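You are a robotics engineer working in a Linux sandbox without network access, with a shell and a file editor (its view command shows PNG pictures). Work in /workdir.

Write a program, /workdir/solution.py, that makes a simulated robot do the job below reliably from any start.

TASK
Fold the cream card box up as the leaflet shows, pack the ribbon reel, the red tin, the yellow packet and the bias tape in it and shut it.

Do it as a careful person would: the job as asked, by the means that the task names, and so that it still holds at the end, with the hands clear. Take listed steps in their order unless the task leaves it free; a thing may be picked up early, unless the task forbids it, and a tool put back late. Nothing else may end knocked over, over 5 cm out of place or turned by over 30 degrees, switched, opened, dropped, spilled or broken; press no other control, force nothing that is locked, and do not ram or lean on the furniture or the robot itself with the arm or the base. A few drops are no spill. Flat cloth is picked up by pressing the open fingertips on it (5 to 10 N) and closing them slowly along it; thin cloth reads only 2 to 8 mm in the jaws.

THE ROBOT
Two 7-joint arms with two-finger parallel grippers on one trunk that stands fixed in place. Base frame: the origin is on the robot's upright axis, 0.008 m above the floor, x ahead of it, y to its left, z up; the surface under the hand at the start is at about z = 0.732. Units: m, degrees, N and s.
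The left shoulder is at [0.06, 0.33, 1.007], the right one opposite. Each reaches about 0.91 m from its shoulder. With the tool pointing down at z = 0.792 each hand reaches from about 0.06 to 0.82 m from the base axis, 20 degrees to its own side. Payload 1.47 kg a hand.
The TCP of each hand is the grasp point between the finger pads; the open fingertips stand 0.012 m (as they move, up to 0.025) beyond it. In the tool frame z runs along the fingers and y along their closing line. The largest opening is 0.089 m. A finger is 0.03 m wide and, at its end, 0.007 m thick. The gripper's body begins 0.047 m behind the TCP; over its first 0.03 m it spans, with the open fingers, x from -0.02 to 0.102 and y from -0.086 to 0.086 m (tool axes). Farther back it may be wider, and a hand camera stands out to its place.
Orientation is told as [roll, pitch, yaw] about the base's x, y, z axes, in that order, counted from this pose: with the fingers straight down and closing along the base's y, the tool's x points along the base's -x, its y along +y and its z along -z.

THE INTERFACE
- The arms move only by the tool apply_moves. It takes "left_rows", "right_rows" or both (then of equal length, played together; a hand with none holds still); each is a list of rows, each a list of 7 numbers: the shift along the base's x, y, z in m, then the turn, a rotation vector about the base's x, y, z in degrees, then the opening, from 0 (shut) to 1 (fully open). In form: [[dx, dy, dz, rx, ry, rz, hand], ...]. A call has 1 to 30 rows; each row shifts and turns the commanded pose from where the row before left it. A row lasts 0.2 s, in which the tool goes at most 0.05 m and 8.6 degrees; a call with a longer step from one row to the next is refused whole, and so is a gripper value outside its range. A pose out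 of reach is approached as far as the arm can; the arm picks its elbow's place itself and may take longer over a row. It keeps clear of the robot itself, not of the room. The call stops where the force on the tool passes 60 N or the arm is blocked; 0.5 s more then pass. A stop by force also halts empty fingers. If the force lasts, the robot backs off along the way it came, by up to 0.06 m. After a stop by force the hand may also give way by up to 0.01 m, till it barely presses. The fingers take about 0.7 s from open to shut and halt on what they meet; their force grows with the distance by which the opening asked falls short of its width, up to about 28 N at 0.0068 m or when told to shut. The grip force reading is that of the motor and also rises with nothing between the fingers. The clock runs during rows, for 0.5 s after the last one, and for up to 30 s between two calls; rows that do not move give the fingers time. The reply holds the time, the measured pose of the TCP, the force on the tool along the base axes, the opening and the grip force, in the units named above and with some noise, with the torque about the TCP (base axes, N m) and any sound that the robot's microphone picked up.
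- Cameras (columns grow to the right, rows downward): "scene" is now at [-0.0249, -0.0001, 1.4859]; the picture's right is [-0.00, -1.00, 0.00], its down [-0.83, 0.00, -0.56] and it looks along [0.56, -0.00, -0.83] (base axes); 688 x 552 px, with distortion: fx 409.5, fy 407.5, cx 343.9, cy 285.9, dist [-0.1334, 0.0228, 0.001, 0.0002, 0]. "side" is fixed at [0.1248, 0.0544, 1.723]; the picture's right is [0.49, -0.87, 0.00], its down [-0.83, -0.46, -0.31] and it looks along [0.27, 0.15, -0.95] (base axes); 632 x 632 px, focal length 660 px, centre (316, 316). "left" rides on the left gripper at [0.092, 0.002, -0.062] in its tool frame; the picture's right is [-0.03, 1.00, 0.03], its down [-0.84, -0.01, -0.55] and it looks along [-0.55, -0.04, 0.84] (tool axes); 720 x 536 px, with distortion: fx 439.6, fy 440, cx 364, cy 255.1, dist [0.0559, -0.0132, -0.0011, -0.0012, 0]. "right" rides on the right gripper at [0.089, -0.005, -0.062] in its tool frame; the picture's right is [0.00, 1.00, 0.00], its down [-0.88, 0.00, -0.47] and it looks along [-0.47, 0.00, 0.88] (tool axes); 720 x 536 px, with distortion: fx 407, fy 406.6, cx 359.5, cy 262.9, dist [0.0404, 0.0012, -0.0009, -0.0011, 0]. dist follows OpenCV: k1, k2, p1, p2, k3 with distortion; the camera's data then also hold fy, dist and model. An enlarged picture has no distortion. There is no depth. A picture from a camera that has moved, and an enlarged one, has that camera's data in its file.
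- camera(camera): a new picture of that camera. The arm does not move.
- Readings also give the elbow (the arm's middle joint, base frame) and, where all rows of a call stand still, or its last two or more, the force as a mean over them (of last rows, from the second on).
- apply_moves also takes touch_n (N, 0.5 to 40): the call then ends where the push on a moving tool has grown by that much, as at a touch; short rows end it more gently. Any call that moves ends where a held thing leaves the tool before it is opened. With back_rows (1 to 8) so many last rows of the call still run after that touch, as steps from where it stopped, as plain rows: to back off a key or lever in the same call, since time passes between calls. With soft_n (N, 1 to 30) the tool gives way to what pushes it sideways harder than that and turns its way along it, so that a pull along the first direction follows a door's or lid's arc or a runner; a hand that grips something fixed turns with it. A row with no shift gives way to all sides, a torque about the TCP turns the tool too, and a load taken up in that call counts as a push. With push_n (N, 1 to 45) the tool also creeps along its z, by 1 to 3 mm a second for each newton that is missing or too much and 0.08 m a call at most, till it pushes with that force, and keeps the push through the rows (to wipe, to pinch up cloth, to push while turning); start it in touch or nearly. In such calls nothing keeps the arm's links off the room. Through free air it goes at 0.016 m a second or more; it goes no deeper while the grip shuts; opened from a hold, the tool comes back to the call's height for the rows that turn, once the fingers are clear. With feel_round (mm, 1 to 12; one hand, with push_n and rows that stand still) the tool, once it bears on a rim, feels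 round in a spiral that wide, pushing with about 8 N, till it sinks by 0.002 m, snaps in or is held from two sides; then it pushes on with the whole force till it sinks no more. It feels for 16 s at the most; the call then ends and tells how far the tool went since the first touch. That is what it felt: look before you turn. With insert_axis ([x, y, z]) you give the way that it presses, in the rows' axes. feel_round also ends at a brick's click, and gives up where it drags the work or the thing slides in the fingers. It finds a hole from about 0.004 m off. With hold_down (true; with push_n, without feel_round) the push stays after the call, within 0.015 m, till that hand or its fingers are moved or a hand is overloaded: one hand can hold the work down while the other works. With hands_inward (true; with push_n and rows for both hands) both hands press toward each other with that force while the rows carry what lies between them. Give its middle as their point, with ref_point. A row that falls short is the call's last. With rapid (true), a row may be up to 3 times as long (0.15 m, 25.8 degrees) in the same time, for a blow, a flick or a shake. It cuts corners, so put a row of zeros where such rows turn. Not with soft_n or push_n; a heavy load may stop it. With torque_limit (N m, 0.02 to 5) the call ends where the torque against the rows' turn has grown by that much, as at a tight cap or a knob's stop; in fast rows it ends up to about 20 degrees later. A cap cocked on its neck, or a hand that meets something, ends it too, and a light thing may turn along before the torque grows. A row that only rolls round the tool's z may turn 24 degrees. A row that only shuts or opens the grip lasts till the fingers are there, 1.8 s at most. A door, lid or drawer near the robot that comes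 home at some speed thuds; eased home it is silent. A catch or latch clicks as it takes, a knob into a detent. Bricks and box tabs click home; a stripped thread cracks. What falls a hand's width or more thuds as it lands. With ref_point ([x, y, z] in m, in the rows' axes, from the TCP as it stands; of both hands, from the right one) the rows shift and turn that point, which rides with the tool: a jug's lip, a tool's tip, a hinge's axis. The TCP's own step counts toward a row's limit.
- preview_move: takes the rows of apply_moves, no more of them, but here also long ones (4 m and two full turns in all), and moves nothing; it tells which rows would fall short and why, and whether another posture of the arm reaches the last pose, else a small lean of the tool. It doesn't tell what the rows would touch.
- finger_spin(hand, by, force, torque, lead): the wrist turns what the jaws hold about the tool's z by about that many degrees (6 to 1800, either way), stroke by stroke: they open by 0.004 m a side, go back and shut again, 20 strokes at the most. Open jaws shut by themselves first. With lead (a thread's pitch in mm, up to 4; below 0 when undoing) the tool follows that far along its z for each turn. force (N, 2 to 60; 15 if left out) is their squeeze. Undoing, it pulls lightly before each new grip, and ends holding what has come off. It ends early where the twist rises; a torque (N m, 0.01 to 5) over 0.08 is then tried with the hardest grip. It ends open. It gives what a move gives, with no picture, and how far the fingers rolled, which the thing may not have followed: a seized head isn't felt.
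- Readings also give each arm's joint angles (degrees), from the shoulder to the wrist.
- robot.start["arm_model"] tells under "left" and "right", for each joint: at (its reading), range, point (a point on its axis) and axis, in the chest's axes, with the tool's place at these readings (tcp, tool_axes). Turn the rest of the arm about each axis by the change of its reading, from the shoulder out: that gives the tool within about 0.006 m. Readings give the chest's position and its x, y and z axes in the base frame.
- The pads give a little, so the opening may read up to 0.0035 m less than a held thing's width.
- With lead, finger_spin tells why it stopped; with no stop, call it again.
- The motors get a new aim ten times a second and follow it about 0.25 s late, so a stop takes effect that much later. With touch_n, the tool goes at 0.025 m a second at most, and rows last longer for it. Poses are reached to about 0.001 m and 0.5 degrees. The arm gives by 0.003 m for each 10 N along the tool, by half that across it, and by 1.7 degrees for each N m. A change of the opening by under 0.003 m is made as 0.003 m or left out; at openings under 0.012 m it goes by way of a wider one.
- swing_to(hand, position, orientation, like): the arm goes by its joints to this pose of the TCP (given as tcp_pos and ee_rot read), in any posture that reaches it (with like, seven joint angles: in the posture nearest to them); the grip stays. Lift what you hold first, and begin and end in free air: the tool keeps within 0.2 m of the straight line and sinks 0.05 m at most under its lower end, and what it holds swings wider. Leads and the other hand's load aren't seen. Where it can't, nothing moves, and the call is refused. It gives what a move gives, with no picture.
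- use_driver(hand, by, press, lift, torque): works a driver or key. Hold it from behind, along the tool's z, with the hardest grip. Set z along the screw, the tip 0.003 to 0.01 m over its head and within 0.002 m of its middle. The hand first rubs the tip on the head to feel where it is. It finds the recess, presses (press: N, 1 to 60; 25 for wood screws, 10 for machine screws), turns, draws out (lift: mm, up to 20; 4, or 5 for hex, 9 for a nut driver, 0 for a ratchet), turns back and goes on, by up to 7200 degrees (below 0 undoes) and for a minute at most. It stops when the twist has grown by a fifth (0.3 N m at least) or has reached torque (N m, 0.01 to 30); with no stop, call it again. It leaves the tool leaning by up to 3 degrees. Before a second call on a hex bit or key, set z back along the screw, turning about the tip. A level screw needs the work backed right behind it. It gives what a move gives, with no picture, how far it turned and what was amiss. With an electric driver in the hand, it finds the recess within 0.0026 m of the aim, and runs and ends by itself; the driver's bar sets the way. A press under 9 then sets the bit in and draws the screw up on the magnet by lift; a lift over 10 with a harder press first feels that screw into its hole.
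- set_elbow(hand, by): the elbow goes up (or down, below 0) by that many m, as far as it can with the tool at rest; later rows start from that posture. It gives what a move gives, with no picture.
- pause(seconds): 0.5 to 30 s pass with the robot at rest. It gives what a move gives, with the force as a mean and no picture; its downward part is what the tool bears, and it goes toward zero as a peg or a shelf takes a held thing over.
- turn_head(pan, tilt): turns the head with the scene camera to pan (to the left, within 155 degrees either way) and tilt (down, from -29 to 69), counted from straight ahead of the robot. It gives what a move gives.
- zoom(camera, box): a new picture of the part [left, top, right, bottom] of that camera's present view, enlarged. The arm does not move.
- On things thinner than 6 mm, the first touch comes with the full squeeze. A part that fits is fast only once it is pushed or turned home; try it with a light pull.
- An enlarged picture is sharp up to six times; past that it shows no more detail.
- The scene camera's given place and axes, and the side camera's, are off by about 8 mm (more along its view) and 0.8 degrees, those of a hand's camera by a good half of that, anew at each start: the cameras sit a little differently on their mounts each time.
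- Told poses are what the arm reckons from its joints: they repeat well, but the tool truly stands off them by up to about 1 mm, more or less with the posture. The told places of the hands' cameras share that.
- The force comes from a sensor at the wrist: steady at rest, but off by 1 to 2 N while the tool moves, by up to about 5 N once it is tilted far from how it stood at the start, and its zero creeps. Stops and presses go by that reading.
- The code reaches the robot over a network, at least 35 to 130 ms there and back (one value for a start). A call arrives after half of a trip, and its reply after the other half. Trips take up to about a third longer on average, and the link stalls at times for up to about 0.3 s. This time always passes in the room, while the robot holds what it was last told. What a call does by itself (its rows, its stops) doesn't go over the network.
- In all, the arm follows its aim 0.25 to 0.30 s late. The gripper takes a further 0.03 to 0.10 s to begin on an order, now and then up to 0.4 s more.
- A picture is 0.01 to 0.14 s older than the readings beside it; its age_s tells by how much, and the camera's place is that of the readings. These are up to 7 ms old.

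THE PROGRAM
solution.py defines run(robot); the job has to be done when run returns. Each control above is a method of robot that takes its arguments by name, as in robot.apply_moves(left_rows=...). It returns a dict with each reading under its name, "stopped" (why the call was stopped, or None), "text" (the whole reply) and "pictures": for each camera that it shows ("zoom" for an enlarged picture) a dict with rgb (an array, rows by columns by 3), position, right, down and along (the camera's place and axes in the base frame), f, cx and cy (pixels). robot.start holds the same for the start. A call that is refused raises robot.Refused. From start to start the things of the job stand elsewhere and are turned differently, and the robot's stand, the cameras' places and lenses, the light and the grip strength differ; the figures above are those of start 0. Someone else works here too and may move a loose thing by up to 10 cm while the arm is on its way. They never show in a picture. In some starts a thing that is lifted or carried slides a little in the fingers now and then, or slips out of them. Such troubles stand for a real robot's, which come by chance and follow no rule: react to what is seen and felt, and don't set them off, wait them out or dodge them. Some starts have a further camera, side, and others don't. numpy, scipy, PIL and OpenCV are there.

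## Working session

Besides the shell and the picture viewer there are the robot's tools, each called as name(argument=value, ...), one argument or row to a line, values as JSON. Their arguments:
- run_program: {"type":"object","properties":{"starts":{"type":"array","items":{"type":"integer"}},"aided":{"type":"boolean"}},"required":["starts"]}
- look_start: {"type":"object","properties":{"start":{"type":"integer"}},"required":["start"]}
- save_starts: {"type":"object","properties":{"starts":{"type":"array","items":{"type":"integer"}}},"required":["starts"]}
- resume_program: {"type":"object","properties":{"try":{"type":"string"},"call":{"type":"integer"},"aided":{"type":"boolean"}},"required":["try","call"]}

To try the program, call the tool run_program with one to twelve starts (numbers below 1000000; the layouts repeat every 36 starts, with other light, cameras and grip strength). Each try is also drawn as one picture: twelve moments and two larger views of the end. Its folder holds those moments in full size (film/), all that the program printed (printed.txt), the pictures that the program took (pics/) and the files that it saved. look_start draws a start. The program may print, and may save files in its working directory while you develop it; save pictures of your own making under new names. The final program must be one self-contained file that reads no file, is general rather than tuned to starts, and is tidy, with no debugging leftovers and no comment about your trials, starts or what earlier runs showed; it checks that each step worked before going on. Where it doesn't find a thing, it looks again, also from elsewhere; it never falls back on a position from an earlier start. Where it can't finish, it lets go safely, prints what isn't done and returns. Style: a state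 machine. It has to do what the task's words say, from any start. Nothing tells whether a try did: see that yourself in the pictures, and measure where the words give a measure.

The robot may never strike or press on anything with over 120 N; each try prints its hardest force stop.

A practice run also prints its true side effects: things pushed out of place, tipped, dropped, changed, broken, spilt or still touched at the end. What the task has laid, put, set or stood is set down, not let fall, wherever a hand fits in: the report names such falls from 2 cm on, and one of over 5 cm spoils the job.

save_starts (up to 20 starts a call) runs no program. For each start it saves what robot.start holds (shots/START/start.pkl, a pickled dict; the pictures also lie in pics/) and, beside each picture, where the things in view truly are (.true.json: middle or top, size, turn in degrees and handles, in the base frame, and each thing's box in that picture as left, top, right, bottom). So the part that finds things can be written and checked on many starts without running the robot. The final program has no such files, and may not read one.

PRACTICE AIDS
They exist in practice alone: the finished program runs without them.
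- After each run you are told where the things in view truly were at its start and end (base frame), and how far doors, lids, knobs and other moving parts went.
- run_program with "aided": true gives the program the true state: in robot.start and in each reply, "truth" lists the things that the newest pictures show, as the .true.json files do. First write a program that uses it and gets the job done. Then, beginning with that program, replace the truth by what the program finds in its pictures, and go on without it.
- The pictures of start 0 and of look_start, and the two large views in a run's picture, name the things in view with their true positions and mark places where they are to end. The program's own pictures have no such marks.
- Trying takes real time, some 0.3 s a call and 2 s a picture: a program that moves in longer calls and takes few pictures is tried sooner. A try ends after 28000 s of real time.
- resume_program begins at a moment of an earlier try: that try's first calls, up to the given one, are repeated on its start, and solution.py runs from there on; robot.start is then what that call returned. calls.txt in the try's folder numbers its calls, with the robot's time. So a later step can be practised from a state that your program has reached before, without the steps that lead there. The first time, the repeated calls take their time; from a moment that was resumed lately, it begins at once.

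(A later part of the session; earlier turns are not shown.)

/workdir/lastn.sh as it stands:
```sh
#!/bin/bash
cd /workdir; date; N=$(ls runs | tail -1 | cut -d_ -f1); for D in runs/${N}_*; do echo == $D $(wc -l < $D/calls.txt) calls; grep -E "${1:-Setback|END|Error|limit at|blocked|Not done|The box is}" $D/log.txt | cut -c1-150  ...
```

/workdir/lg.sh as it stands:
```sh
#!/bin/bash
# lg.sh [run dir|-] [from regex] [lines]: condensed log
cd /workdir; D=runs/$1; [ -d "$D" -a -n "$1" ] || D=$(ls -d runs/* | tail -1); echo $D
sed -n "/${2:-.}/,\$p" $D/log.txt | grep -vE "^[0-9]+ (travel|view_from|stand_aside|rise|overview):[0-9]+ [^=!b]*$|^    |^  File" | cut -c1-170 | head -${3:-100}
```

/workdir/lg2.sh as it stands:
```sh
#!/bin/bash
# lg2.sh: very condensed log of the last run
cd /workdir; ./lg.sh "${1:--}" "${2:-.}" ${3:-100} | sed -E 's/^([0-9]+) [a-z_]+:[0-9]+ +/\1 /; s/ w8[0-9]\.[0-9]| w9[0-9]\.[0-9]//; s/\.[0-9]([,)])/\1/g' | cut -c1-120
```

run_program(
  starts=[210,211,212,213,214,215,216,217,218,219,220,221],
  aided=true,
)

```text
start 210: the program ran to its end; ended at 732 s after 357 calls; force stops 0; side effects: none; picture: runs/108_start210/film.png
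truly, at the start (base frame, m): cream card box middle [0.515, 0.163, 0.738], turned 31.0 degrees; ribbon reel middle [0.65, -0.173, 0.746], turned 179.0 degrees; cream card box inside top [0.514, 0.164, 0.739], turned 31.0 degrees; red tin middle [0.511, -0.152, 0.745], turned 54.0 degrees; yellow packet middle [0.583, -0.066, 0.745], turned -35.0 degrees; bias tape middle [0.725, -0.116, 0.745], turned -21.0 degrees; cream card box back wall middle [0.459, 0.255, 0.738], turned to -0.0 degrees (shut 90.0, open 0.0); cream card box right back ear middle [0.555, 0.313, 0.738], turned to 0.0 degrees (shut 90.0, open 0.0); cream card box right side middle [0.612, 0.222, 0.738], turned to -0.0 degrees (shut 90.0, open 0.0); cream card box lid middle [0.405, 0.343, 0.738], turned to 0.0 degrees (shut 90.0, open 0.0); cream card box left back ear middle [0.363, 0.195, 0.738], turned to 0.0 degrees (shut 90.0, open 0.0); cream card box right lid wing middle [0.49, 0.399, 0.738], turned to 0.0 degrees (shut 90.0, open 0.0); cream card box left side middle [0.419, 0.103, 0.738], turned to -0.0 degrees (shut 90.0, open 0.0); cream card box left lid wing middle [0.316, 0.292, 0.738], turned to 0.0 degrees (shut 90.0, open 0.0); cream card box front wall middle [0.572, 0.07, 0.738], turned to -0.0 degrees (shut 90.0, open 0.0); cream card box right front ear middle [0.668, 0.13, 0.738], turned to -0.0 degrees (shut 90.0, open 0.0)
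truly, at the end (base frame, m): cream card box middle [0.454, 0.043, 0.738], turned 9.0 degrees; ribbon reel middle [0.474, 0.085, 0.749], turned 128.0 degrees; cream card box inside top [0.453, 0.045, 0.739], turned 9.0 degrees; red tin middle [0.426, -0.001, 0.748], turned 49.0 degrees; yellow packet middle [0.495, 0.018, 0.748], turned -81.0 degrees; bias tape middle [0.408, 0.067, 0.748], turned -80.0 degrees
truly, parts that move: cream card box back wall turns from 90 (shut) to 0 (open) degrees: -0 at the start, -0.1 to 90.5 on the way, 87 at the end; cream card box right back ear turns from 90 (shut) to 0 (open) degrees: 0 at the start, -32.4 to 172 on the way, 89.4 at the end; cream card box right side turns from 90 (shut) to 0 (open) degrees: -0 at the start, -0 to 147.9 on the way, 89.5 at the end; cream card box lid turns from 90 (shut) to 0 (open) degrees: 0 at the start, 0 to 93.3 on the way, 93.3 at the end; cream card box left back ear turns from 90 (shut) to 0 (open) degrees: 0 at the start, -40.3 to 172 on the way, 89.4 at the end; cream card box right lid wing turns from 90 (shut) to 0 (open) degrees: 0 at the start, 0 to 154.9 on the way, 91.3 at the end; cream card box left side turns from 90 (shut) to 0 (open) degrees: -0 at the start, -0 to 149.8 on the way, 89.5 at the end; cream card box left lid wing turns from 90 (shut) to 0 (open) degrees: 0 at the start, 0 to 153.8 on the way, 90.8 at the end

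start 211: the program ran to its end; ended at 690 s after 324 calls; force stops 0; side effects: none; picture: runs/108_start211/film.png
truly, at the start (base frame, m): cream card box middle [0.474, 0.109, 0.739], turned 11.0 degrees; ribbon reel middle [0.457, -0.121, 0.748], turned 83.0 degrees; cream card box inside top [0.474, 0.111, 0.741], turned 11.0 degrees; red tin middle [0.577, -0.229, 0.747], turned -110.0 degrees; yellow packet middle [0.48, -0.236, 0.747], turned -163.0 degrees; bias tape middle [0.345, -0.244, 0.747], turned -7.0 degrees; cream card box left side middle [0.363, 0.087, 0.739], turned to -0.0 degrees (shut 90.0, open 0.0); cream card box back wall middle [0.453, 0.215, 0.739], turned to -0.0 degrees (shut 90.0, open 0.0); cream card box front wall middle [0.496, 0.003, 0.739], turned to -0.0 degrees (shut 90.0, open 0.0); cream card box left back ear middle [0.342, 0.192, 0.739], turned to 0.0 degrees (shut 90.0, open 0.0); cream card box right side middle [0.585, 0.132, 0.739], turned to -0.0 degrees (shut 90.0, open 0.0); cream card box left front ear middle [0.385, -0.018, 0.739], turned to -0.0 degrees (shut 90.0, open 0.0); cream card box wall top middle [0.501, -0.026, 0.739], turned to -0.0 degrees (shut 90.0, open 0.0); cream card box right back ear middle [0.564, 0.237, 0.739], turned to 0.0 degrees (shut 90.0, open 0.0); cream card box right front ear middle [0.606, 0.026, 0.739], turned to -0.0 degrees (shut 90.0, open 0.0); cream card box inner wall middle [0.507, -0.055, 0.739], turned to -0.0 degrees (shut 90.0, open 0.0)
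truly, at the end (base frame, m): cream card box middle [0.443, 0.038, 0.739], turned 4.0 degrees; ribbon reel middle [0.468, 0.076, 0.751], turned 56.0 degrees; cream card box inside top [0.443, 0.039, 0.741], turned 4.0 degrees; red tin middle [0.412, -0.004, 0.75], turned -121.0 degrees; yellow packet middle [0.481, 0.008, 0.75], turned 93.0 degrees; bias tape middle [0.401, 0.069, 0.75], turned -86.0 degrees; cream card box left back ear middle [0.381, 0.112, 0.766], turned to 89.6 degrees (shut 90.0, open 0.0)
truly, parts that move: cream card box left side turns from 90 (shut) to 0 (open) degrees: -0 at the start, -0 to 147.3 on the way, 89.1 at the end; cream card box back wall turns from 90 (shut) to 0 (open) degrees: -0 at the start, -0.1 to 90.5 on the way, 87.2 at the end; cream card box front wall turns from 90 (shut) to 0 (open) degrees: -0 at the start, -0 to 90.6 on the way, 89.5 at the end; cream card box left back ear turns from 90 (shut) to 0 (open) degrees: 0 at the start, -29.9 to 172 on the way, 89.6 at the end; cream card box right side turns from 90 (shut) to 0 (open) degrees: -0 at the start, -0 to 147.7 on the way, 89.4 at the end; cream card box left front ear turns from 90 (shut) to 0 (open) degrees: -0 at the start, -29.9 to 172 on the way, 89.6 at the end; cream card box wall top turns from 90 (shut) to 0 (open) degrees: -0 at the start, -0 to 87.9 on the way, 85 at the end; cream card box right back ear turns from 90 (shut) to 0 (open) degrees: 0 at the start, -31.2 to 172 on the way, 89.4 at the end

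start 212: the program ran to its end; ended at 718 s after 356 calls; force stops 0; side effects: notion tape was dropped, not set down; bias tape was let fall 5 cm into its place; picture: runs/108_start212/film.png
truly, at the start (base frame, m): cream card box middle [0.481, 0.097, 0.741], turned 9.0 degrees; ribbon reel middle [0.625, -0.047, 0.749], turned -126.0 degrees; cream card box inside top [0.48, 0.099, 0.742], turned 9.0 degrees; red tin middle [0.541, -0.151, 0.748], turned 27.0 degrees; yellow packet middle [0.776, -0.068, 0.748], turned 22.0 degrees; bias tape middle [0.633, -0.142, 0.749], turned -101.0 degrees; cream card box back wall middle [0.464, 0.204, 0.741], turned to -0.0 degrees (shut 90.0, open 0.0); cream card box lid middle [0.449, 0.306, 0.741], turned to 0.0 degrees (shut 90.0, open 0.0); cream card box left back ear middle [0.353, 0.187, 0.741], turned to 0.0 degrees (shut 90.0, open 0.0); cream card box right back ear middle [0.576, 0.221, 0.741], turned to 0.0 degrees (shut 90.0, open 0.0); cream card box left lid wing middle [0.347, 0.294, 0.741], turned to 0.0 degrees (shut 90.0, open 0.0); cream card box right lid wing middle [0.55, 0.325, 0.741], turned to 0.0 degrees (shut 90.0, open 0.0); cream card box left side middle [0.369, 0.08, 0.741], turned to -0.0 degrees (shut 90.0, open 0.0); cream card box right side middle [0.593, 0.114, 0.741], turned to -0.0 degrees (shut 90.0, open 0.0); cream card box inner wall middle [0.506, -0.068, 0.741], turned to -0.0 degrees (shut 90.0, open 0.0); cream card box lid flap middle [0.434, 0.403, 0.741], turned to 0.0 degrees (shut 90.0, open 0.0)
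truly, at the end (base frame, m): cream card box middle [0.475, 0.034, 0.741], turned 10.0 degrees; ribbon reel middle [0.496, 0.077, 0.752], turned -131.0 degrees; cream card box inside top [0.475, 0.036, 0.742], turned 10.0 degrees; red tin middle [0.447, -0.01, 0.751], turned 20.0 degrees; yellow packet middle [0.517, 0.009, 0.751], turned 100.0 degrees; bias tape middle [0.424, 0.062, 0.752], turned -83.0 degrees
truly, parts that move: cream card box back wall turns from 90 (shut) to 0 (open) degrees: -0 at the start, -0.1 to 90.6 on the way, 87.1 at the end; cream card box lid turns from 90 (shut) to 0 (open) degrees: 0 at the start, 0 to 93 on the way, 93 at the end; cream card box left back ear turns from 90 (shut) to 0 (open) degrees: 0 at the start, -34.3 to 172 on the way, 90.8 at the end; cream card box right back ear turns from 90 (shut) to 0 (open) degrees: 0 at the start, -31.5 to 172 on the way, 89.4 at the end; cream card box left lid wing turns from 90 (shut) to 0 (open) degrees: 0 at the start, 0 to 154.3 on the way, 91.1 at the end; cream card box right lid wing turns from 90 (shut) to 0 (open) degrees: 0 at the start, 0 to 153 on the way, 90.7 at the end; cream card box left side turns from 90 (shut) to 0 (open) degrees: -0 at the start, -0 to 148.3 on the way, 91.4 at the end; cream card box right side turns from 90 (shut) to 0 (open) degrees: -0 at the start, -0 to 147.7 on the way, 89.5 at the end

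start 213: the program ran to its end; ended at 789 s after 369 calls; force stops 0; side effects: none; picture: runs/108_start213/film.png
truly, at the start (base frame, m): cream card box middle [0.653, 0.178, 0.734], turned -24.0 degrees; ribbon reel middle [0.5, 0.004, 0.742], turned 54.0 degrees; cream card box inside top [0.654, 0.18, 0.735], turned -24.0 degrees; red tin middle [0.431, 0.065, 0.741], turned 66.0 degrees; yellow packet middle [0.413, -0.068, 0.74], turned -68.0 degrees; bias tape middle [0.624, -0.162, 0.741], turned 37.0 degrees; cream card box left front ear middle [0.506, 0.125, 0.734], turned to -0.0 degrees (shut 90.0, open 0.0); cream card box left side middle [0.55, 0.224, 0.734], turned to -0.0 degrees (shut 90.0, open 0.0); cream card box inner wall middle [0.586, 0.025, 0.734], turned to -0.0 degrees (shut 90.0, open 0.0); cream card box left back ear middle [0.593, 0.322, 0.734], turned to 0.0 degrees (shut 90.0, open 0.0); cream card box front wall middle [0.61, 0.079, 0.734], turned to -0.0 degrees (shut 90.0, open 0.0); cream card box wall top middle [0.598, 0.052, 0.734], turned to -0.0 degrees (shut 90.0, open 0.0); cream card box back wall middle [0.697, 0.277, 0.734], turned to -0.0 degrees (shut 90.0, open 0.0); cream card box right front ear middle [0.713, 0.034, 0.734], turned to -0.0 degrees (shut 90.0, open 0.0); cream card box left lid wing middle [0.646, 0.416, 0.734], turned to 0.0 degrees (shut 90.0, open 0.0)
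truly, at the end (base frame, m): cream card box middle [0.494, -0.036, 0.734], turned -5.0 degrees; ribbon reel middle [0.524, 0.001, 0.745], turned 34.0 degrees; cream card box inside top [0.494, -0.034, 0.735], turned -5.0 degrees; red tin middle [0.456, -0.07, 0.744], turned 2.0 degrees; yellow packet middle [0.527, -0.07, 0.743], turned -94.0 degrees; bias tape middle [0.456, 0.0, 0.744], turned -94.0 degrees
truly, parts that move: cream card box left front ear turns from 90 (shut) to 0 (open) degrees: -0 at the start, -30.5 to 172 on the way, 89.6 at the end; cream card box left side turns from 90 (shut) to 0 (open) degrees: -0 at the start, -0 to 147.5 on the way, 89.4 at the end; cream card box inner wall turns from 90 (shut) to 0 (open) degrees: -0 at the start, -0 to 129.1 on the way, 95.7 at the end; cream card box left back ear turns from 90 (shut) to 0 (open) degrees: 0 at the start, -30.4 to 170.3 on the way, 89.5 at the end; cream card box front wall turns from 90 (shut) to 0 (open) degrees: -0 at the start, -0 to 90.6 on the way, 89.5 at the end; cream card box wall top turns from 90 (shut) to 0 (open) degrees: -0 at the start, -0 to 86.5 on the way, 83.5 at the end; cream card box back wall turns from 90 (shut) to 0 (open) degrees: -0 at the start, -0.1 to 90.6 on the way, 87.1 at the end; cream card box right front ear turns from 90 (shut) to 0 (open) degrees: -0 at the start, -27.9 to 171.9 on the way, 89.6 at the end

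start 214: the program ran to its end; ended at 655 s after 317 calls; force stops 0; side effects: none; picture: runs/108_start214/film.png
truly, at the start (base frame, m): cream card box middle [0.413, 0.151, 0.733], turned 13.0 degrees; ribbon reel middle [0.53, -0.082, 0.742], turned -133.0 degrees; cream card box inside top [0.413, 0.153, 0.734], turned 13.0 degrees; red tin middle [0.357, -0.206, 0.74], turned -50.0 degrees; yellow packet middle [0.478, -0.18, 0.74], turned -26.0 degrees; bias tape middle [0.282, -0.149, 0.741], turned 116.0 degrees; cream card box right side middle [0.523, 0.176, 0.733], turned to -0.0 degrees (shut 90.0, open 0.0); cream card box front wall middle [0.437, 0.046, 0.733], turned to -0.0 degrees (shut 90.0, open 0.0); cream card box back wall middle [0.389, 0.257, 0.733], turned to -0.0 degrees (shut 90.0, open 0.0); cream card box wall top middle [0.443, 0.016, 0.733], turned to -0.0 degrees (shut 90.0, open 0.0); cream card box right front ear middle [0.547, 0.071, 0.733], turned to -0.0 degrees (shut 90.0, open 0.0); cream card box left side middle [0.303, 0.126, 0.733], turned to -0.0 degrees (shut 90.0, open 0.0); cream card box right back ear middle [0.5, 0.281, 0.733], turned to 0.0 degrees (shut 90.0, open 0.0); cream card box inner wall middle [0.45, -0.012, 0.733], turned to -0.0 degrees (shut 90.0, open 0.0); cream card box left front ear middle [0.326, 0.021, 0.733], turned to -0.0 degrees (shut 90.0, open 0.0); cream card box left back ear middle [0.279, 0.231, 0.733], turned to 0.0 degrees (shut 90.0, open 0.0)
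truly, at the end (base frame, m): cream card box middle [0.46, 0.055, 0.733], turned 15.0 degrees; ribbon reel middle [0.478, 0.098, 0.745], turned -148.0 degrees; cream card box inside top [0.46, 0.057, 0.734], turned 15.0 degrees; red tin middle [0.437, 0.011, 0.743], turned -65.0 degrees; yellow packet middle [0.504, 0.032, 0.743], turned -76.0 degrees; bias tape middle [0.414, 0.077, 0.744], turned 105.0 degrees
truly, parts that move: cream card box right side turns from 90 (shut) to 0 (open) degrees: -0 at the start, -0 to 150.3 on the way, 89.4 at the end; cream card box front wall turns from 90 (shut) to 0 (open) degrees: -0 at the start, -0 to 90.5 on the way, 89.5 at the end; cream card box back wall turns from 90 (shut) to 0 (open) degrees: -0 at the start, -0.1 to 90.5 on the way, 87.2 at the end; cream card box wall top turns from 90 (shut) to 0 (open) degrees: -0 at the start, -0 to 88.2 on the way, 85.7 at the end; cream card box right front ear turns from 90 (shut) to 0 (open) degrees: -0 at the start, -42.2 to 172 on the way, 89.6 at the end; cream card box left side turns from 90 (shut) to 0 (open) degrees: -0 at the start, -0 to 150.6 on the way, 89.8 at the end; cream card box right back ear turns from 90 (shut) to 0 (open) degrees: 0 at the start, -42.2 to 172 on the way, 89.4 at the end; cream card box inner wall turns from 90 (shut) to 0 (open) degrees: -0 at the start, -0 to 113.7 on the way, 93.5 at the end

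start 215: the program ran to its end; ended at 746 s after 361 calls; force stops 0; side effects: none; picture: runs/108_start215/film.png
truly, at the start (base frame, m): cream card box middle [0.605, 0.188, 0.75], turned -12.0 degrees; ribbon reel middle [0.367, -0.092, 0.758], turned -85.0 degrees; cream card box inside top [0.605, 0.19, 0.751], turned -12.0 degrees; red tin middle [0.554, -0.087, 0.757], turned 169.0 degrees; yellow packet middle [0.549, -0.228, 0.757], turned 15.0 degrees; bias tape middle [0.388, 0.013, 0.757], turned -119.0 degrees; cream card box inner wall middle [0.571, 0.024, 0.75], turned to -0.0 degrees (shut 90.0, open 0.0); cream card box wall top middle [0.577, 0.053, 0.75], turned to -0.0 degrees (shut 90.0, open 0.0); cream card box left front ear middle [0.473, 0.106, 0.75], turned to -0.0 degrees (shut 90.0, open 0.0); cream card box front wall middle [0.583, 0.082, 0.75], turned to -0.0 degrees (shut 90.0, open 0.0); cream card box left side middle [0.494, 0.211, 0.75], turned to -0.0 degrees (shut 90.0, open 0.0); cream card box left back ear middle [0.515, 0.316, 0.75], turned to 0.0 degrees (shut 90.0, open 0.0); cream card box right front ear middle [0.694, 0.06, 0.75], turned to -0.0 degrees (shut 90.0, open 0.0); cream card box back wall middle [0.626, 0.294, 0.75], turned to -0.0 degrees (shut 90.0, open 0.0); cream card box left lid wing middle [0.547, 0.419, 0.75], turned to 0.0 degrees (shut 90.0, open 0.0); cream card box lid middle [0.647, 0.395, 0.75], turned to -0.0 degrees (shut 90.0, open 0.0)
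truly, at the end (base frame, m): cream card box middle [0.511, -0.016, 0.75], turned 5.0 degrees; ribbon reel middle [0.538, 0.026, 0.761], turned -140.0 degrees; cream card box inside top [0.511, -0.015, 0.751], turned 5.0 degrees; red tin middle [0.483, -0.056, 0.76], turned 157.0 degrees; yellow packet middle [0.551, -0.044, 0.76], turned -85.0 degrees; bias tape middle [0.471, 0.014, 0.76], turned -85.0 degrees
truly, parts that move: cream card box inner wall turns from 90 (shut) to 0 (open) degrees: -0 at the start, -0.1 to 127.9 on the way, 97.1 at the end; cream card box wall top turns from 90 (shut) to 0 (open) degrees: -0 at the start, -0 to 85 on the way, 82.1 at the end; cream card box left front ear turns from 90 (shut) to 0 (open) degrees: -0 at the start, -33 to 169.8 on the way, 89.6 at the end; cream card box front wall turns from 90 (shut) to 0 (open) degrees: -0 at the start, -0 to 90.6 on the way, 89.5 at the end; cream card box left side turns from 90 (shut) to 0 (open) degrees: -0 at the start, -0 to 148 on the way, 89.7 at the end; cream card box left back ear turns from 90 (shut) to 0 (open) degrees: 0 at the start, -32.9 to 171.5 on the way, 89.4 at the end; cream card box right front ear turns from 90 (shut) to 0 (open) degrees: -0 at the start, -38.2 to 172 on the way, 89.6 at the end; cream card box back wall turns from 90 (shut) to 0 (open) degrees: -0 at the start, -0.1 to 90.5 on the way, 87.1 at the end

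start 216: the program ran to its end; ended at 745 s after 365 calls; force stops 0; side effects: none; picture: runs/108_start216/film.png
truly, at the start (base frame, m): cream card box middle [0.425, 0.212, 0.734], turned 13.0 degrees; ribbon reel middle [0.315, 0.028, 0.741], turned 18.0 degrees; cream card box inside top [0.425, 0.214, 0.735], turned 13.0 degrees; red tin middle [0.535, -0.102, 0.741], turned 76.0 degrees; yellow packet middle [0.322, -0.1, 0.741], turned 95.0 degrees; bias tape middle [0.414, -0.05, 0.741], turned 48.0 degrees; cream card box front wall middle [0.449, 0.107, 0.734], turned to -0.0 degrees (shut 90.0, open 0.0); cream card box inner wall middle [0.462, 0.049, 0.734], turned to -0.0 degrees (shut 90.0, open 0.0); cream card box left side middle [0.315, 0.187, 0.734], turned to -0.0 degrees (shut 90.0, open 0.0); cream card box wall top middle [0.456, 0.077, 0.734], turned to -0.0 degrees (shut 90.0, open 0.0); cream card box right side middle [0.536, 0.237, 0.734], turned to -0.0 degrees (shut 90.0, open 0.0); cream card box left front ear middle [0.339, 0.082, 0.734], turned to -0.0 degrees (shut 90.0, open 0.0); cream card box back wall middle [0.401, 0.318, 0.734], turned to -0.0 degrees (shut 90.0, open 0.0); cream card box right front ear middle [0.559, 0.132, 0.734], turned to -0.0 degrees (shut 90.0, open 0.0); cream card box left back ear middle [0.291, 0.292, 0.734], turned to 0.0 degrees (shut 90.0, open 0.0); cream card box right back ear middle [0.512, 0.342, 0.734], turned to 0.0 degrees (shut 90.0, open 0.0)
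truly, at the end (base frame, m): cream card box middle [0.436, 0.074, 0.734], turned 4.0 degrees; ribbon reel middle [0.461, 0.112, 0.744], turned -38.0 degrees; cream card box inside top [0.436, 0.075, 0.735], turned 4.0 degrees; red tin middle [0.405, 0.031, 0.744], turned 50.0 degrees; yellow packet middle [0.474, 0.042, 0.744], turned 94.0 degrees; bias tape middle [0.392, 0.103, 0.744], turned 94.0 degrees; cream card box left back ear middle [0.373, 0.148, 0.761], turned to 89.5 degrees (shut 90.0, open 0.0); cream card box back wall middle [0.43, 0.156, 0.76], turned to 87.7 degrees (shut 90.0, open 0.0)
truly, parts that move: cream card box front wall turns from 90 (shut) to 0 (open) degrees: -0 at the start, -0 to 90.8 on the way, 89.5 at the end; cream card box inner wall turns from 90 (shut) to 0 (open) degrees: -0 at the start, -0 to 123 on the way, 97.2 at the end; cream card box left side turns from 90 (shut) to 0 (open) degrees: -0 at the start, -0 to 147.8 on the way, 89.4 at the end; cream card box wall top turns from 90 (shut) to 0 (open) degrees: -0 at the start, -0 to 85.7 on the way, 81.9 at the end; cream card box right side turns from 90 (shut) to 0 (open) degrees: -0 at the start, -0 to 147.2 on the way, 89.3 at the end; cream card box left front ear turns from 90 (shut) to 0 (open) degrees: -0 at the start, -31.9 to 172 on the way, 89.6 at the end; cream card box back wall turns from 90 (shut) to 0 (open) degrees: -0 at the start, -0.1 to 90.5 on the way, 87.7 at the end; cream card box right front ear turns from 90 (shut) to 0 (open) degrees: -0 at the start, -29.5 to 172 on the way, 89.6 at the end

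start 217: the program ran to its end; ended at 774 s after 374 calls; force stops 0; side effects: none; picture: runs/108_start217/film.png
truly, at the start (base frame, m): cream card box middle [0.367, 0.105, 0.736], turned -10.0 degrees; ribbon reel middle [0.571, 0.061, 0.744], turned 15.0 degrees; cream card box inside top [0.367, 0.107, 0.737], turned -10.0 degrees; red tin middle [0.493, -0.163, 0.743], turned 102.0 degrees; yellow packet middle [0.285, -0.112, 0.742], turned -165.0 degrees; bias tape middle [0.363, -0.152, 0.743], turned -47.0 degrees; cream card box back wall middle [0.385, 0.212, 0.736], turned to -0.0 degrees (shut 90.0, open 0.0); cream card box right back ear middle [0.497, 0.192, 0.736], turned to 0.0 degrees (shut 90.0, open 0.0); cream card box right side middle [0.479, 0.086, 0.736], turned to -0.0 degrees (shut 90.0, open 0.0); cream card box inner wall middle [0.339, -0.06, 0.736], turned to -0.0 degrees (shut 90.0, open 0.0); cream card box lid middle [0.403, 0.313, 0.736], turned to 0.0 degrees (shut 90.0, open 0.0); cream card box right lid wing middle [0.504, 0.299, 0.736], turned to 0.0 degrees (shut 90.0, open 0.0); cream card box wall top middle [0.344, -0.031, 0.736], turned to -0.0 degrees (shut 90.0, open 0.0); cream card box left back ear middle [0.274, 0.23, 0.736], turned to 0.0 degrees (shut 90.0, open 0.0); cream card box right front ear middle [0.46, -0.02, 0.736], turned to -0.0 degrees (shut 90.0, open 0.0); cream card box left side middle [0.256, 0.124, 0.736], turned to -0.0 degrees (shut 90.0, open 0.0)
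truly, at the end (base frame, m): cream card box middle [0.438, 0.037, 0.736], turned 5.0 degrees; ribbon reel middle [0.463, 0.078, 0.747], turned -71.0 degrees; cream card box inside top [0.438, 0.039, 0.737], turned 5.0 degrees; red tin middle [0.409, -0.005, 0.746], turned 92.0 degrees; yellow packet middle [0.478, 0.009, 0.745], turned -85.0 degrees; bias tape middle [0.398, 0.065, 0.746], turned -85.0 degrees
truly, parts that move: cream card box back wall turns from 90 (shut) to 0 (open) degrees: -0 at the start, -0.1 to 90.5 on the way, 87.2 at the end; cream card box right back ear turns from 90 (shut) to 0 (open) degrees: 0 at the start, -45.6 to 172 on the way, 89.5 at the end; cream card box right side turns from 90 (shut) to 0 (open) degrees: -0 at the start, -0 to 151.2 on the way, 90.8 at the end; cream card box inner wall turns from 90 (shut) to 0 (open) degrees: -0 at the start, -0 to 134.6 on the way, 100.8 at the end; cream card box lid turns from 90 (shut) to 0 (open) degrees: 0 at the start, -0.1 to 92.7 on the way, 92.7 at the end; cream card box right lid wing turns from 90 (shut) to 0 (open) degrees: 0 at the start, 0 to 156.8 on the way, 92.7 at the end; cream card box wall top turns from 90 (shut) to 0 (open) degrees: -0 at the start, -0 to 81.3 on the way, 78.2 at the end; cream card box left back ear turns from 90 (shut) to 0 (open) degrees: 0 at the start, -47.7 to 172 on the way, 89.5 at the end

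start 218: the program ran to its end; ended at 708 s after 339 calls; force stops 0; side effects: none; picture: runs/108_start218/film.png
truly, at the start (base frame, m): cream card box middle [0.477, 0.15, 0.741], turned -21.0 degrees; ribbon reel middle [0.411, -0.101, 0.75], turned -56.0 degrees; cream card box inside top [0.478, 0.152, 0.743], turned -21.0 degrees; red tin middle [0.637, -0.136, 0.749], turned -115.0 degrees; yellow packet middle [0.664, -0.063, 0.748], turned -173.0 degrees; bias tape middle [0.553, -0.077, 0.749], turned -84.0 degrees; cream card box left side middle [0.371, 0.19, 0.741], turned to -0.0 degrees (shut 90.0, open 0.0); cream card box left back ear middle [0.409, 0.291, 0.741], turned to 0.0 degrees (shut 90.0, open 0.0); cream card box back wall middle [0.515, 0.251, 0.741], turned to -0.0 degrees (shut 90.0, open 0.0); cream card box left front ear middle [0.333, 0.09, 0.741], turned to -0.0 degrees (shut 90.0, open 0.0); cream card box front wall middle [0.439, 0.049, 0.741], turned to -0.0 degrees (shut 90.0, open 0.0); cream card box wall top middle [0.428, 0.021, 0.741], turned to -0.0 degrees (shut 90.0, open 0.0); cream card box right side middle [0.583, 0.11, 0.741], turned to -0.0 degrees (shut 90.0, open 0.0); cream card box left lid wing middle [0.457, 0.387, 0.741], turned to 0.0 degrees (shut 90.0, open 0.0); cream card box inner wall middle [0.418, -0.007, 0.741], turned to -0.0 degrees (shut 90.0, open 0.0); cream card box lid middle [0.552, 0.348, 0.741], turned to 0.0 degrees (shut 90.0, open 0.0)
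truly, at the end (base frame, m): cream card box middle [0.409, 0.05, 0.741], turned 1.0 degrees; ribbon reel middle [0.437, 0.088, 0.753], turned -85.0 degrees; cream card box inside top [0.409, 0.052, 0.743], turned 1.0 degrees; red tin middle [0.38, 0.011, 0.752], turned -130.0 degrees; yellow packet middle [0.45, 0.022, 0.751], turned 91.0 degrees; bias tape middle [0.371, 0.083, 0.752], turned -89.0 degrees; cream card box left back ear middle [0.351, 0.128, 0.768], turned to 89.5 degrees (shut 90.0, open 0.0); cream card box back wall middle [0.409, 0.133, 0.768], turned to 87.7 degrees (shut 90.0, open 0.0)
truly, parts that move: cream card box left side turns from 90 (shut) to 0 (open) degrees: -0 at the start, -0 to 149.2 on the way, 90 at the end; cream card box left back ear turns from 90 (shut) to 0 (open) degrees: 0 at the start, -37.9 to 172 on the way, 89.5 at the end; cream card box back wall turns from 90 (shut) to 0 (open) degrees: -0 at the start, -0.1 to 90.5 on the way, 87.7 at the end; cream card box left front ear turns from 90 (shut) to 0 (open) degrees: -0 at the start, -37.9 to 171.8 on the way, 89.6 at the end; cream card box front wall turns from 90 (shut) to 0 (open) degrees: -0 at the start, -0 to 90.6 on the way, 89.5 at the end; cream card box wall top turns from 90 (shut) to 0 (open) degrees: -0 at the start, -0 to 85.8 on the way, 82.8 at the end; cream card box right side turns from 90 (shut) to 0 (open) degrees: -0 at the start, -0 to 148.5 on the way, 89.9 at the end; cream card box left lid wing turns from 90 (shut) to 0 (open) degrees: 0 at the start, 0 to 158.1 on the way, 93.2 at the end

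start 219: the program ran to its end; ended at 730 s after 339 calls; force stops 0; side effects: none; picture: runs/108_start219/film.png
truly, at the start (base frame, m): cream card box middle [0.369, 0.229, 0.733], turned -16.0 degrees; ribbon reel middle [0.29, -0.122, 0.741], turned 103.0 degrees; cream card box inside top [0.37, 0.23, 0.734], turned -16.0 degrees; red tin middle [0.473, -0.182, 0.74], turned -79.0 degrees; yellow packet middle [0.356, -0.061, 0.74], turned 173.0 degrees; bias tape middle [0.263, -0.006, 0.74], turned 80.0 degrees; cream card box right side middle [0.478, 0.196, 0.733], turned to -0.0 degrees (shut 90.0, open 0.0); cream card box right back ear middle [0.508, 0.3, 0.733], turned to 0.0 degrees (shut 90.0, open 0.0); cream card box back wall middle [0.4, 0.332, 0.733], turned to -0.0 degrees (shut 90.0, open 0.0); cream card box right front ear middle [0.447, 0.093, 0.733], turned to -0.0 degrees (shut 90.0, open 0.0); cream card box front wall middle [0.338, 0.125, 0.733], turned to -0.0 degrees (shut 90.0, open 0.0); cream card box left side middle [0.261, 0.261, 0.733], turned to -0.0 degrees (shut 90.0, open 0.0); cream card box right lid wing middle [0.528, 0.405, 0.733], turned to 0.0 degrees (shut 90.0, open 0.0); cream card box wall top middle [0.33, 0.096, 0.733], turned to -0.0 degrees (shut 90.0, open 0.0); cream card box lid middle [0.429, 0.431, 0.733], turned to 0.0 degrees (shut 90.0, open 0.0); leaflet middle [0.724, 0.185, 0.864], turned -89.0 degrees
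truly, at the end (base frame, m): cream card box middle [0.474, 0.043, 0.733], turned 15.0 degrees; ribbon reel middle [0.49, 0.087, 0.744], turned 76.0 degrees; cream card box inside top [0.473, 0.045, 0.734], turned 15.0 degrees; red tin middle [0.45, -0.003, 0.743], turned -80.0 degrees; yellow packet middle [0.517, 0.021, 0.743], turned 105.0 degrees; bias tape middle [0.425, 0.065, 0.743], turned 105.0 degrees
truly, parts that move: cream card box right side turns from 90 (shut) to 0 (open) degrees: -0 at the start, -0 to 151.5 on the way, 89.6 at the end; cream card box right back ear turns from 90 (shut) to 0 (open) degrees: 0 at the start, -46.4 to 172 on the way, 89.9 at the end; cream card box back wall turns from 90 (shut) to 0 (open) degrees: -0 at the start, -0.1 to 90.6 on the way, 87.1 at the end; cream card box right front ear turns from 90 (shut) to 0 (open) degrees: -0 at the start, -46.5 to 171.4 on the way, 89.6 at the end; cream card box front wall turns from 90 (shut) to 0 (open) degrees: -0 at the start, -0 to 90.5 on the way, 89.5 at the end; cream card box left side turns from 90 (shut) to 0 (open) degrees: -0 at the start, -0 to 146.8 on the way, 89.3 at the end; cream card box right lid wing turns from 90 (shut) to 0 (open) degrees: 0 at the start, 0 to 153.8 on the way, 90.9 at the end; cream card box wall top turns from 90 (shut) to 0 (open) degrees: -0 at the start, -0 to 85.2 on the way, 82.7 at the end

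start 220: the program ran to its end; ended at 745 s after 363 calls; force stops 0; side effects: none; picture: runs/108_start220/film.png
truly, at the start (base frame, m): cream card box middle [0.502, -0.019, 0.733], turned 2.0 degrees; ribbon reel middle [0.605, -0.275, 0.741], turned -10.0 degrees; cream card box inside top [0.502, -0.017, 0.734], turned 2.0 degrees; red tin middle [0.314, -0.262, 0.741], turned 177.0 degrees; yellow packet middle [0.453, -0.263, 0.739], turned -9.0 degrees; bias tape middle [0.384, -0.227, 0.74], turned -83.0 degrees; cream card box left side middle [0.389, -0.022, 0.733], turned to -0.0 degrees (shut 90.0, open 0.0); cream card box back wall middle [0.499, 0.089, 0.733], turned to -0.0 degrees (shut 90.0, open 0.0); cream card box left back ear middle [0.386, 0.085, 0.733], turned to 0.0 degrees (shut 90.0, open 0.0); cream card box front wall middle [0.505, -0.127, 0.733], turned to -0.0 degrees (shut 90.0, open 0.0); cream card box left front ear middle [0.392, -0.13, 0.733], turned to -0.0 degrees (shut 90.0, open 0.0); cream card box right side middle [0.615, -0.016, 0.733], turned to -0.0 degrees (shut 90.0, open 0.0); cream card box wall top middle [0.506, -0.157, 0.733], turned to -0.0 degrees (shut 90.0, open 0.0); cream card box right back ear middle [0.612, 0.092, 0.733], turned to 0.0 degrees (shut 90.0, open 0.0); cream card box lid middle [0.496, 0.192, 0.733], turned to 0.0 degrees (shut 90.0, open 0.0); cream card box inner wall middle [0.507, -0.187, 0.733], turned to -0.0 degrees (shut 90.0, open 0.0)
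truly, at the end (base frame, m): cream card box middle [0.493, -0.016, 0.733], turned 5.0 degrees; ribbon reel middle [0.516, 0.025, 0.744], turned -4.0 degrees; cream card box inside top [0.493, -0.014, 0.734], turned 5.0 degrees; red tin middle [0.463, -0.057, 0.744], turned 168.0 degrees; yellow packet middle [0.532, -0.043, 0.742], turned -85.0 degrees; bias tape middle [0.45, 0.015, 0.743], turned -85.0 degrees
truly, parts that move: cream card box left side turns from 90 (shut) to 0 (open) degrees: -0 at the start, -0 to 147.4 on the way, 89.8 at the end; cream card box back wall turns from 90 (shut) to 0 (open) degrees: -0 at the start, -0.1 to 90.5 on the way, 87 at the end; cream card box left back ear turns from 90 (shut) to 0 (open) degrees: 0 at the start, -30.1 to 172 on the way, 89.4 at the end; cream card box front wall turns from 90 (shut) to 0 (open) degrees: -0 at the start, -0 to 90.7 on the way, 89.5 at the end; cream card box left front ear turns from 90 (shut) to 0 (open) degrees: -0 at the start, -30.2 to 172 on the way, 89.6 at the end; cream card box right side turns from 90 (shut) to 0 (open) degrees: -0 at the start, -0 to 150.9 on the way, 90.5 at the end; cream card box wall top turns from 90 (shut) to 0 (open) degrees: -0 at the start, -0 to 86.5 on the way, 83.7 at the end; cream card box right back ear turns from 90 (shut) to 0 (open) degrees: 0 at the start, -44.2 to 172 on the way, 89.5 at the end

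start 221: the program ran to its end; ended at 714 s after 345 calls; force stops 0; side effects: none; picture: runs/108_start221/film.png
truly, at the start (base frame, m): cream card box middle [0.464, 0.263, 0.748], turned -12.0 degrees; ribbon reel middle [0.316, -0.017, 0.757], turned 151.0 degrees; cream card box inside top [0.464, 0.264, 0.75], turned -12.0 degrees; red tin middle [0.324, -0.182, 0.755], turned 160.0 degrees; yellow packet middle [0.594, -0.064, 0.755], turned -143.0 degrees; bias tape middle [0.481, -0.071, 0.756], turned 122.0 degrees; cream card box front wall middle [0.441, 0.157, 0.748], turned to -0.0 degrees (shut 90.0, open 0.0); cream card box wall top middle [0.435, 0.128, 0.748], turned to -0.0 degrees (shut 90.0, open 0.0); cream card box left front ear middle [0.331, 0.182, 0.748], turned to -0.0 degrees (shut 90.0, open 0.0); cream card box left side middle [0.353, 0.287, 0.748], turned to -0.0 degrees (shut 90.0, open 0.0); cream card box inner wall middle [0.428, 0.099, 0.748], turned to -0.0 degrees (shut 90.0, open 0.0); cream card box right front ear middle [0.552, 0.134, 0.748], turned to -0.0 degrees (shut 90.0, open 0.0); cream card box right side middle [0.574, 0.239, 0.748], turned to -0.0 degrees (shut 90.0, open 0.0); cream card box back wall middle [0.487, 0.369, 0.748], turned to -0.0 degrees (shut 90.0, open 0.0); cream card box left back ear middle [0.376, 0.392, 0.748], turned to 0.0 degrees (shut 90.0, open 0.0); cream card box right back ear middle [0.597, 0.344, 0.748], turned to 0.0 degrees (shut 90.0, open 0.0)
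truly, at the end (base frame, m): cream card box middle [0.449, 0.033, 0.748], turned 5.0 degrees; ribbon reel middle [0.316, -0.017, 0.757], turned 151.0 degrees; cream card box inside top [0.449, 0.034, 0.75], turned 5.0 degrees; red tin middle [0.324, -0.182, 0.755], turned 160.0 degrees; yellow packet middle [0.594, -0.064, 0.755], turned -143.0 degrees; bias tape middle [0.485, -0.14, 0.756], turned 114.0 degrees; cream card box lid flap middle [0.422, 0.329, 0.809], turned to 25.5 degrees (shut 90.0, open 0.0); cream card box left lid wing middle [0.35, 0.23, 0.793], turned to 94.0 degrees (shut 90.0, open 0.0); cream card box lid middle [0.43, 0.24, 0.773], turned to 13.0 degrees (shut 90.0, open 0.0); cream card box right lid wing middle [0.511, 0.245, 0.793], turned to 91.9 degrees (shut 90.0, open 0.0)
truly, parts that move: cream card box front wall turns from 90 (shut) to 0 (open) degrees: -0 at the start, -0 to 90.6 on the way, 89.5 at the end; cream card box wall top turns from 90 (shut) to 0 (open) degrees: -0 at the start, -0 to 84.4 on the way, 81.4 at the end; cream card box left front ear turns from 90 (shut) to 0 (open) degrees: -0 at the start, -50.8 to 171.8 on the way, 89.9 at the end; cream card box left side turns from 90 (shut) to 0 (open) degrees: -0 at the start, -0 to 152.5 on the way, 91.3 at the end; cream card box inner wall turns from 90 (shut) to 0 (open) degrees: -0 at the start, -0 to 121.4 on the way, 97.8 at the end; cream card box right front ear turns from 90 (shut) to 0 (open) degrees: -0 at the start, -45.1 to 172 on the way, 89.6 at the end; cream card box right side turns from 90 (shut) to 0 (open) degrees: -0 at the start, -0 to 151.2 on the way, 89.3 at the end; cream card box back wall turns from 90 (shut) to 0 (open) degrees: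 -0 at the start, -0.1 to 3.5 on the way, 3.3 at the end
```

```bash
cd /workdir && ./lastn.sh
```

```text
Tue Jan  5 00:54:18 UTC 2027
== runs/108_start210 357 calls
      1 The box is folded, packed and shut.
      1 END Sr=90 Sl=90 EFr=90 EFl=90 EBr=89 EBl=89 F=90 T=87 I=93 B=87 L=93 Wr=91 Wl=91 Fl=86
== runs/108_start211 324 calls
      1 The box is folded, packed and shut.
      1 END Sr=89 Sl=89 EFr=90 EFl=90 EBr=89 EBl=90 F=90 T=85 I=94 B=87 L=93 Wr=91 Wl=91 Fl=87
== runs/108_start212 356 calls
      1 The box is folded, packed and shut.
      1 END Sr=90 Sl=91 EFr=90 EFl=90 EBr=89 EBl=91 F=90 T=85 I=94 B=87 L=93 Wr=91 Wl=91 Fl=87
== runs/108_start213 369 calls
      1 The box is folded, packed and shut.
      1 END Sr=89 Sl=89 EFr=90 EFl=90 EBr=89 EBl=90 F=90 T=84 I=96 B=87 L=93 Wr=91 Wl=93 Fl=87
== runs/108_start214 317 calls
      1 The box is folded, packed and shut.
      1 END Sr=89 Sl=90 EFr=90 EFl=90 EBr=89 EBl=90 F=90 T=86 I=94 B=87 L=93 Wr=92 Wl=92 Fl=87
== runs/108_start215 361 calls
      1 The box is folded, packed and shut.
      1 END Sr=90 Sl=90 EFr=90 EFl=90 EBr=89 EBl=89 F=90 T=82 I=97 B=87 L=93 Wr=90 Wl=91 Fl=87
== runs/108_start216 365 calls
      1 The box is folded, packed and shut.
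      1 END Sr=89 Sl=89 EFr=90 EFl=90 EBr=89 EBl=90 F=90 T=82 I=97 B=88 L=93 Wr=93 Wl=91 Fl=87
== runs/108_start217 374 calls
      1 Setback in folding in the back ears: the left hand could not get there.
      1 The box is folded, packed and shut.
      1 END Sr=91 Sl=91 EFr=90 EFl=90 EBr=90 EBl=90 F=90 T=78 I=101 B=87 L=93 Wr=93 Wl=94 Fl=87
== runs/108_start218 339 calls
      1 The box is folded, packed and shut.
      1 END Sr=90 Sl=90 EFr=90 EFl=90 EBr=89 EBl=90 F=90 T=83 I=96 B=88 L=93 Wr=92 Wl=93 Fl=86
== runs/108_start219 339 calls
      1 The box is folded, packed and shut.
      1 END Sr=90 Sl=89 EFr=90 EFl=90 EBr=90 EBl=90 F=90 T=83 I=96 B=87 L=93 Wr=91 Wl=93 Fl=87
== runs/108_start220 363 calls
      1 The box is folded, packed and shut.
      1 END Sr=90 Sl=90 EFr=90 EFl=90 EBr=90 EBl=89 F=90 T=84 I=96 B=87 L=93 Wr=92 Wl=93 Fl=87
== runs/108_start221 345 calls
      5 Setback in folding up the back wall and the lid: the lid fell back.
      1 Not done: folding up the back wall and the lid, packing the items, shutting the lid.
      1 END Sr=89 Sl=91 EFr=90 EFl=90 EBr=91 EBl=91 F=90 T=81 I=98 B=3 L=13 Wr=92 Wl=94 Fl=26
```

```bash
cd /workdir && ./lg2.sh 108_start221 "== flap" 66 | tail -56; grep -B6 -A3 "could not get" runs/108_start217/log.txt | cut -c1-260
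```

```text
226 l(-1,271,35) F(-0,11,8) Fl=50
227 l(-0,294,17) F(-1,0,0) Fl=21
228 l(-0,242,38) F(-0,3,1) Fl=92
229 l(-0,289,38) F(-0,0,0) Fl=45
231 r(-0,145,9) w0.0 F(-0,-0,2)
== back_wall call 232 t 495.9
  # sight_box 450,30,746,5.3 n168 share 0.94 doubt 0.8 err(-1,-0,-0)
237 r(-0,-67,65) w0.0 F(-5,-1,24)
238 r(-0,-67,65) w0.0 F(-0,0,21)
241 l(-1,290,134) F(-1,2,-0) L=17 Fl=70 box(-1,-0,-0,2)
242 l(-0,92,196) F(-0,0,-0) B=3 box(-1,-0,-0,0)
243 l(-0,9,145) F(0,1,-1)
244 l(-1,31,122) F(0,0,-1)
245 l(-0,332,190) F(-0,0,0) Fl=42
246 r(0,-67,65) w0.0 F(-1,-0,3)
249 swing_to L=11
  # lid 9
Setback in folding up the back wall and the lid: the lid fell back.
251 l(-129,473,261) F(-0,0,0)
252 r(-216,-502,248) w0.0 F(0,0,-0)
  # sight_box 449,28,746,6.1 n420 share 0.93 doubt 1.7 err(0,1,-1)
== back_wall call 255 t 538.4
256 r(0,-131,177) F(0,0,-0) box(0,1,-1,0)
  # sight_box 450,29,746,5.1 n178 share 0.94 doubt 0.8 err(-1,0,-0)
259 r(0,-67,111) w0.0 F(-0,-0,0) box(-1,0,-0,0)
261 r(-0,-66,65) w0.0 F(-2,-1,20)
262 r(-0,-65,65) w0.0 F(-0,-1,21)
265 l(-1,289,133) F(-0,0,0) L=32 Fl=47
266 l(-1,91,195) F(-0,0,0)
267 l(-0,9,145) F(0,0,-1)
268 l(-1,29,122) F(0,0,-1)
269 l(-1,332,190) F(-0,0,0) Fl=41
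270 r(-0,-66,66) w0.0 F(-0,-0,1)
273 swing_to L=11
  # lid 9
Setback in folding up the back wall and the lid: the lid fell back.
275 l(-131,473,261) F(-1,0,0)
276 r(-214,-503,249) w0.0 F(0,0,-0)
  # sight_box 449,28,746,6.0 n414 share 0.93 doubt 1.7 err(0,1,-1)
== back_wall call 279 t 585.1
280 r(0,-129,177) F(-0,0,-0) box(0,1,-1,0)
  # sight_box 450,29,746,5.1 n178 share 0.96 doubt 0.8 err(-1,0,-0)
282 r(0,-67,110) w0.0 F(0,-0,0) box(-1,0,-0,0)
284 r(-0,-66,65) w0.0 F(-3,-1,23)
285 r(-0,-66,65) w0.0 F(-0,-1,21)
288 l(0,289,131) F(-0,0,0) L=32 Fl=48
289 l(-0,91,194) F(-0,0,0)
290 l(0,8,144) F(0,0,-1)
291 l(-0,29,121) F(0,0,-1)
292 l(-0,332,188) F(-0,0,0) Fl=37
293 r(0,-67,65) w0.0 F(-1,-1,3)
294 r(0,-99,130) w0.0 F(-0,0,-0) L=12
  # lid 9
Setback in folding up the back wall and the lid: the lid fell back.
298 l(-131,473,260) F(-0,0,0)
299 r(-213,-502,249) w0.0 F(-0,-0,-0)
108 travel:678  l(-0.3,130.1,178.2) w88.7 F(0.1,-0.1,0.4)
109 view_from:842 camera
  # sight_box 371.3,100.7,734.4,5.3 n169 share 0.65 doubt 0.9 err(-0.3,-0.7,-0.3)
  # measure_fold 91
110 travel:674  l(-138.4,133.3,105.2) w0.0 F(0.2,0.1,0.2)
111 travel:678  l(-138.5,133.0,54.6) w0.0 F(0.0,0.2,0.2) !!left hand out of reach, approached as far as the arm can: row 3 (row 3: the arm would meet the robot's body; short by 0.007 m and 0.0 degree
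Setback in folding in the back ears: the left hand could not get there.
112 let_go:1043  l(-138.3,152.5,235.5) w0.0 F(0.0,0.2,0.1)
113 unload:1079  r(1.5,-30.5,9.8) w0.0 F(-0.5,-0.4,2.8)
114 let_go:1043  r(2.3,-50.9,239.0) w0.0 F(-0.2,-0.1,-0.1)
```

```bash
cd /workdir && grep -n -B12 -A10 "held thing left" runs/108_start212/log.txt | tail -26 | cut -c1-200; grep -c "held thing left" runs/108_*/log.txt | tr '\n' ' '; for D in runs/108_* runs/102_*; do sed -n '/== flap/,/== back_wall/p' $D/log.txt | grep -o "Fl=[0-9]*" | tail -3 | tr '\n' ' '; echo -n "| "; done
```

```text
115-90 fold_ear:1181  l(85.5,47.1,23.2) w10.8 F(-2.4,-0.2,-0.2) Sr=87 EBr=172
116-91 fold_ear:1182  l(47.0,47.5,41.7) w80.4 F(0.7,-0.4,0.4) Sr=92 EBr=93
117-92 fold_ear:1184  l(52.6,47.8,102.2) w80.4 F(0.1,0.2,-0.4) Sr=88
118-93 travel:674  l(-0.1,129.5,179.4) w88.8 F(0.0,0.0,-0.4)
119-94 travel:678  l(0.6,130.1,177.6) w88.8 F(-0.3,-0.5,-0.5)
120-95 view_from:842 camera
121-  # sight_box 480.1,96.1,739.6,8.8 n158 share 0.58 doubt 0.8 err(-0.1,-0.1,0.2)
122-  # measure_fold 92
123-96 travel:674  l(-137.8,133.6,105.2) w0.0 F(-0.2,-0.1,-0.4)
124-97 travel:678  l(-137.7,133.2,8.7) w0.0 F(0.1,0.2,-0.8)
125-98 fold_ear:1177  l(-56.4,103.2,16.8) w0.0 F(-0.6,0.6,-0.3) EBl=77
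126-99 fold_ear:1179  l(-85.9,48.2,21.5) w60.0 F(0.4,-0.0,0.3) Sl=83 EBl=145
127:100 fold_ear:1181  l(-85.8,48.6,21.7) w12.0 F(-0.1,0.2,0.1) Sl=86 EBl=171 !!stopped in row 6 (left hand): the held thing left the tool; the commanded pose is now the measured one
128-101 take_stop:647 pause l(-85.8,48.8,21.8) w11.6 F(0.3,0.3,-0.1) r(-1.1,-30.2,10.0) w0.0 F(-0.9,-1.1,3.3)
129-102 take_stop:655  r(-0.9,-30.1,9.5) w0.0 F(0.4,-2.4,38.6) box(0.0,0.9,0.2,0.0)
130-103 fold_ear:1181  l(-86.5,48.0,22.2) w12.0 F(0.6,1.6,-0.4)
131-104 fold_ear:1182  l(-47.1,47.6,40.2) w80.0 F(-0.8,-0.6,-0.8) Sl=91 EBl=100
132-105 fold_ear:1184  l(-52.9,47.0,100.6) w80.0 F(-0.3,-0.3,0.1) Sl=88
133-106 travel:674  l(-1.1,129.7,178.2) w88.8 F(-0.1,0.0,-0.2)
134-107 view_from:842 camera
135-  # sight_box 480.0,96.5,739.6,8.8 n174 share 0.67 doubt 0.8 err(0.1,0.5,0.2)
136-  # measure_fold 98
137-108 unload:1079  r(1.3,-29.4,9.8) w0.0 F(-1.1,-0.4,4.2) box(2.2,1.2,0.2,0.0)
runs/108_start210/log.txt:0 runs/108_start211/log.txt:0 runs/108_start212/log.txt:1 runs/108_start213/log.txt:0 runs/108_start214/log.txt:1 runs/108_start215/log.txt:1 runs/108_start216/log.txt:2 runs/108_start217/log.txt:0 runs/108_start218/log.txt:0 runs/108_start219/log.txt:1 runs/108_start220/log.txt:2 runs/108_start221/log.txt:0 Fl=21 Fl=91 Fl=45 | Fl=21 Fl=89 Fl=44 | Fl=22 Fl=92 Fl=45 | Fl=22 Fl=94 Fl=46 | Fl=20 Fl=93 Fl=46 | Fl=21 Fl=92 Fl=45 | Fl=21 Fl=96 Fl=47 | Fl=20 Fl=93 Fl=46 | Fl=21 Fl=95 Fl=47 | Fl=20 Fl=93 Fl=46 | Fl=21 Fl=93 Fl=46 | Fl=21 Fl=92 Fl=45 | Fl=20 Fl=94 Fl=47 | Fl=22 Fl=95 Fl=47 | | Fl=20 Fl=95 Fl=47 | Fl=21 Fl=92 Fl=45 | Fl=20 Fl=93 Fl=46 | Fl=21 Fl=92 Fl=45 | Fl=21 Fl=93 Fl=46 | Fl=20 Fl=97 Fl=48 | Fl=20 Fl=97 Fl=48 | 
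```

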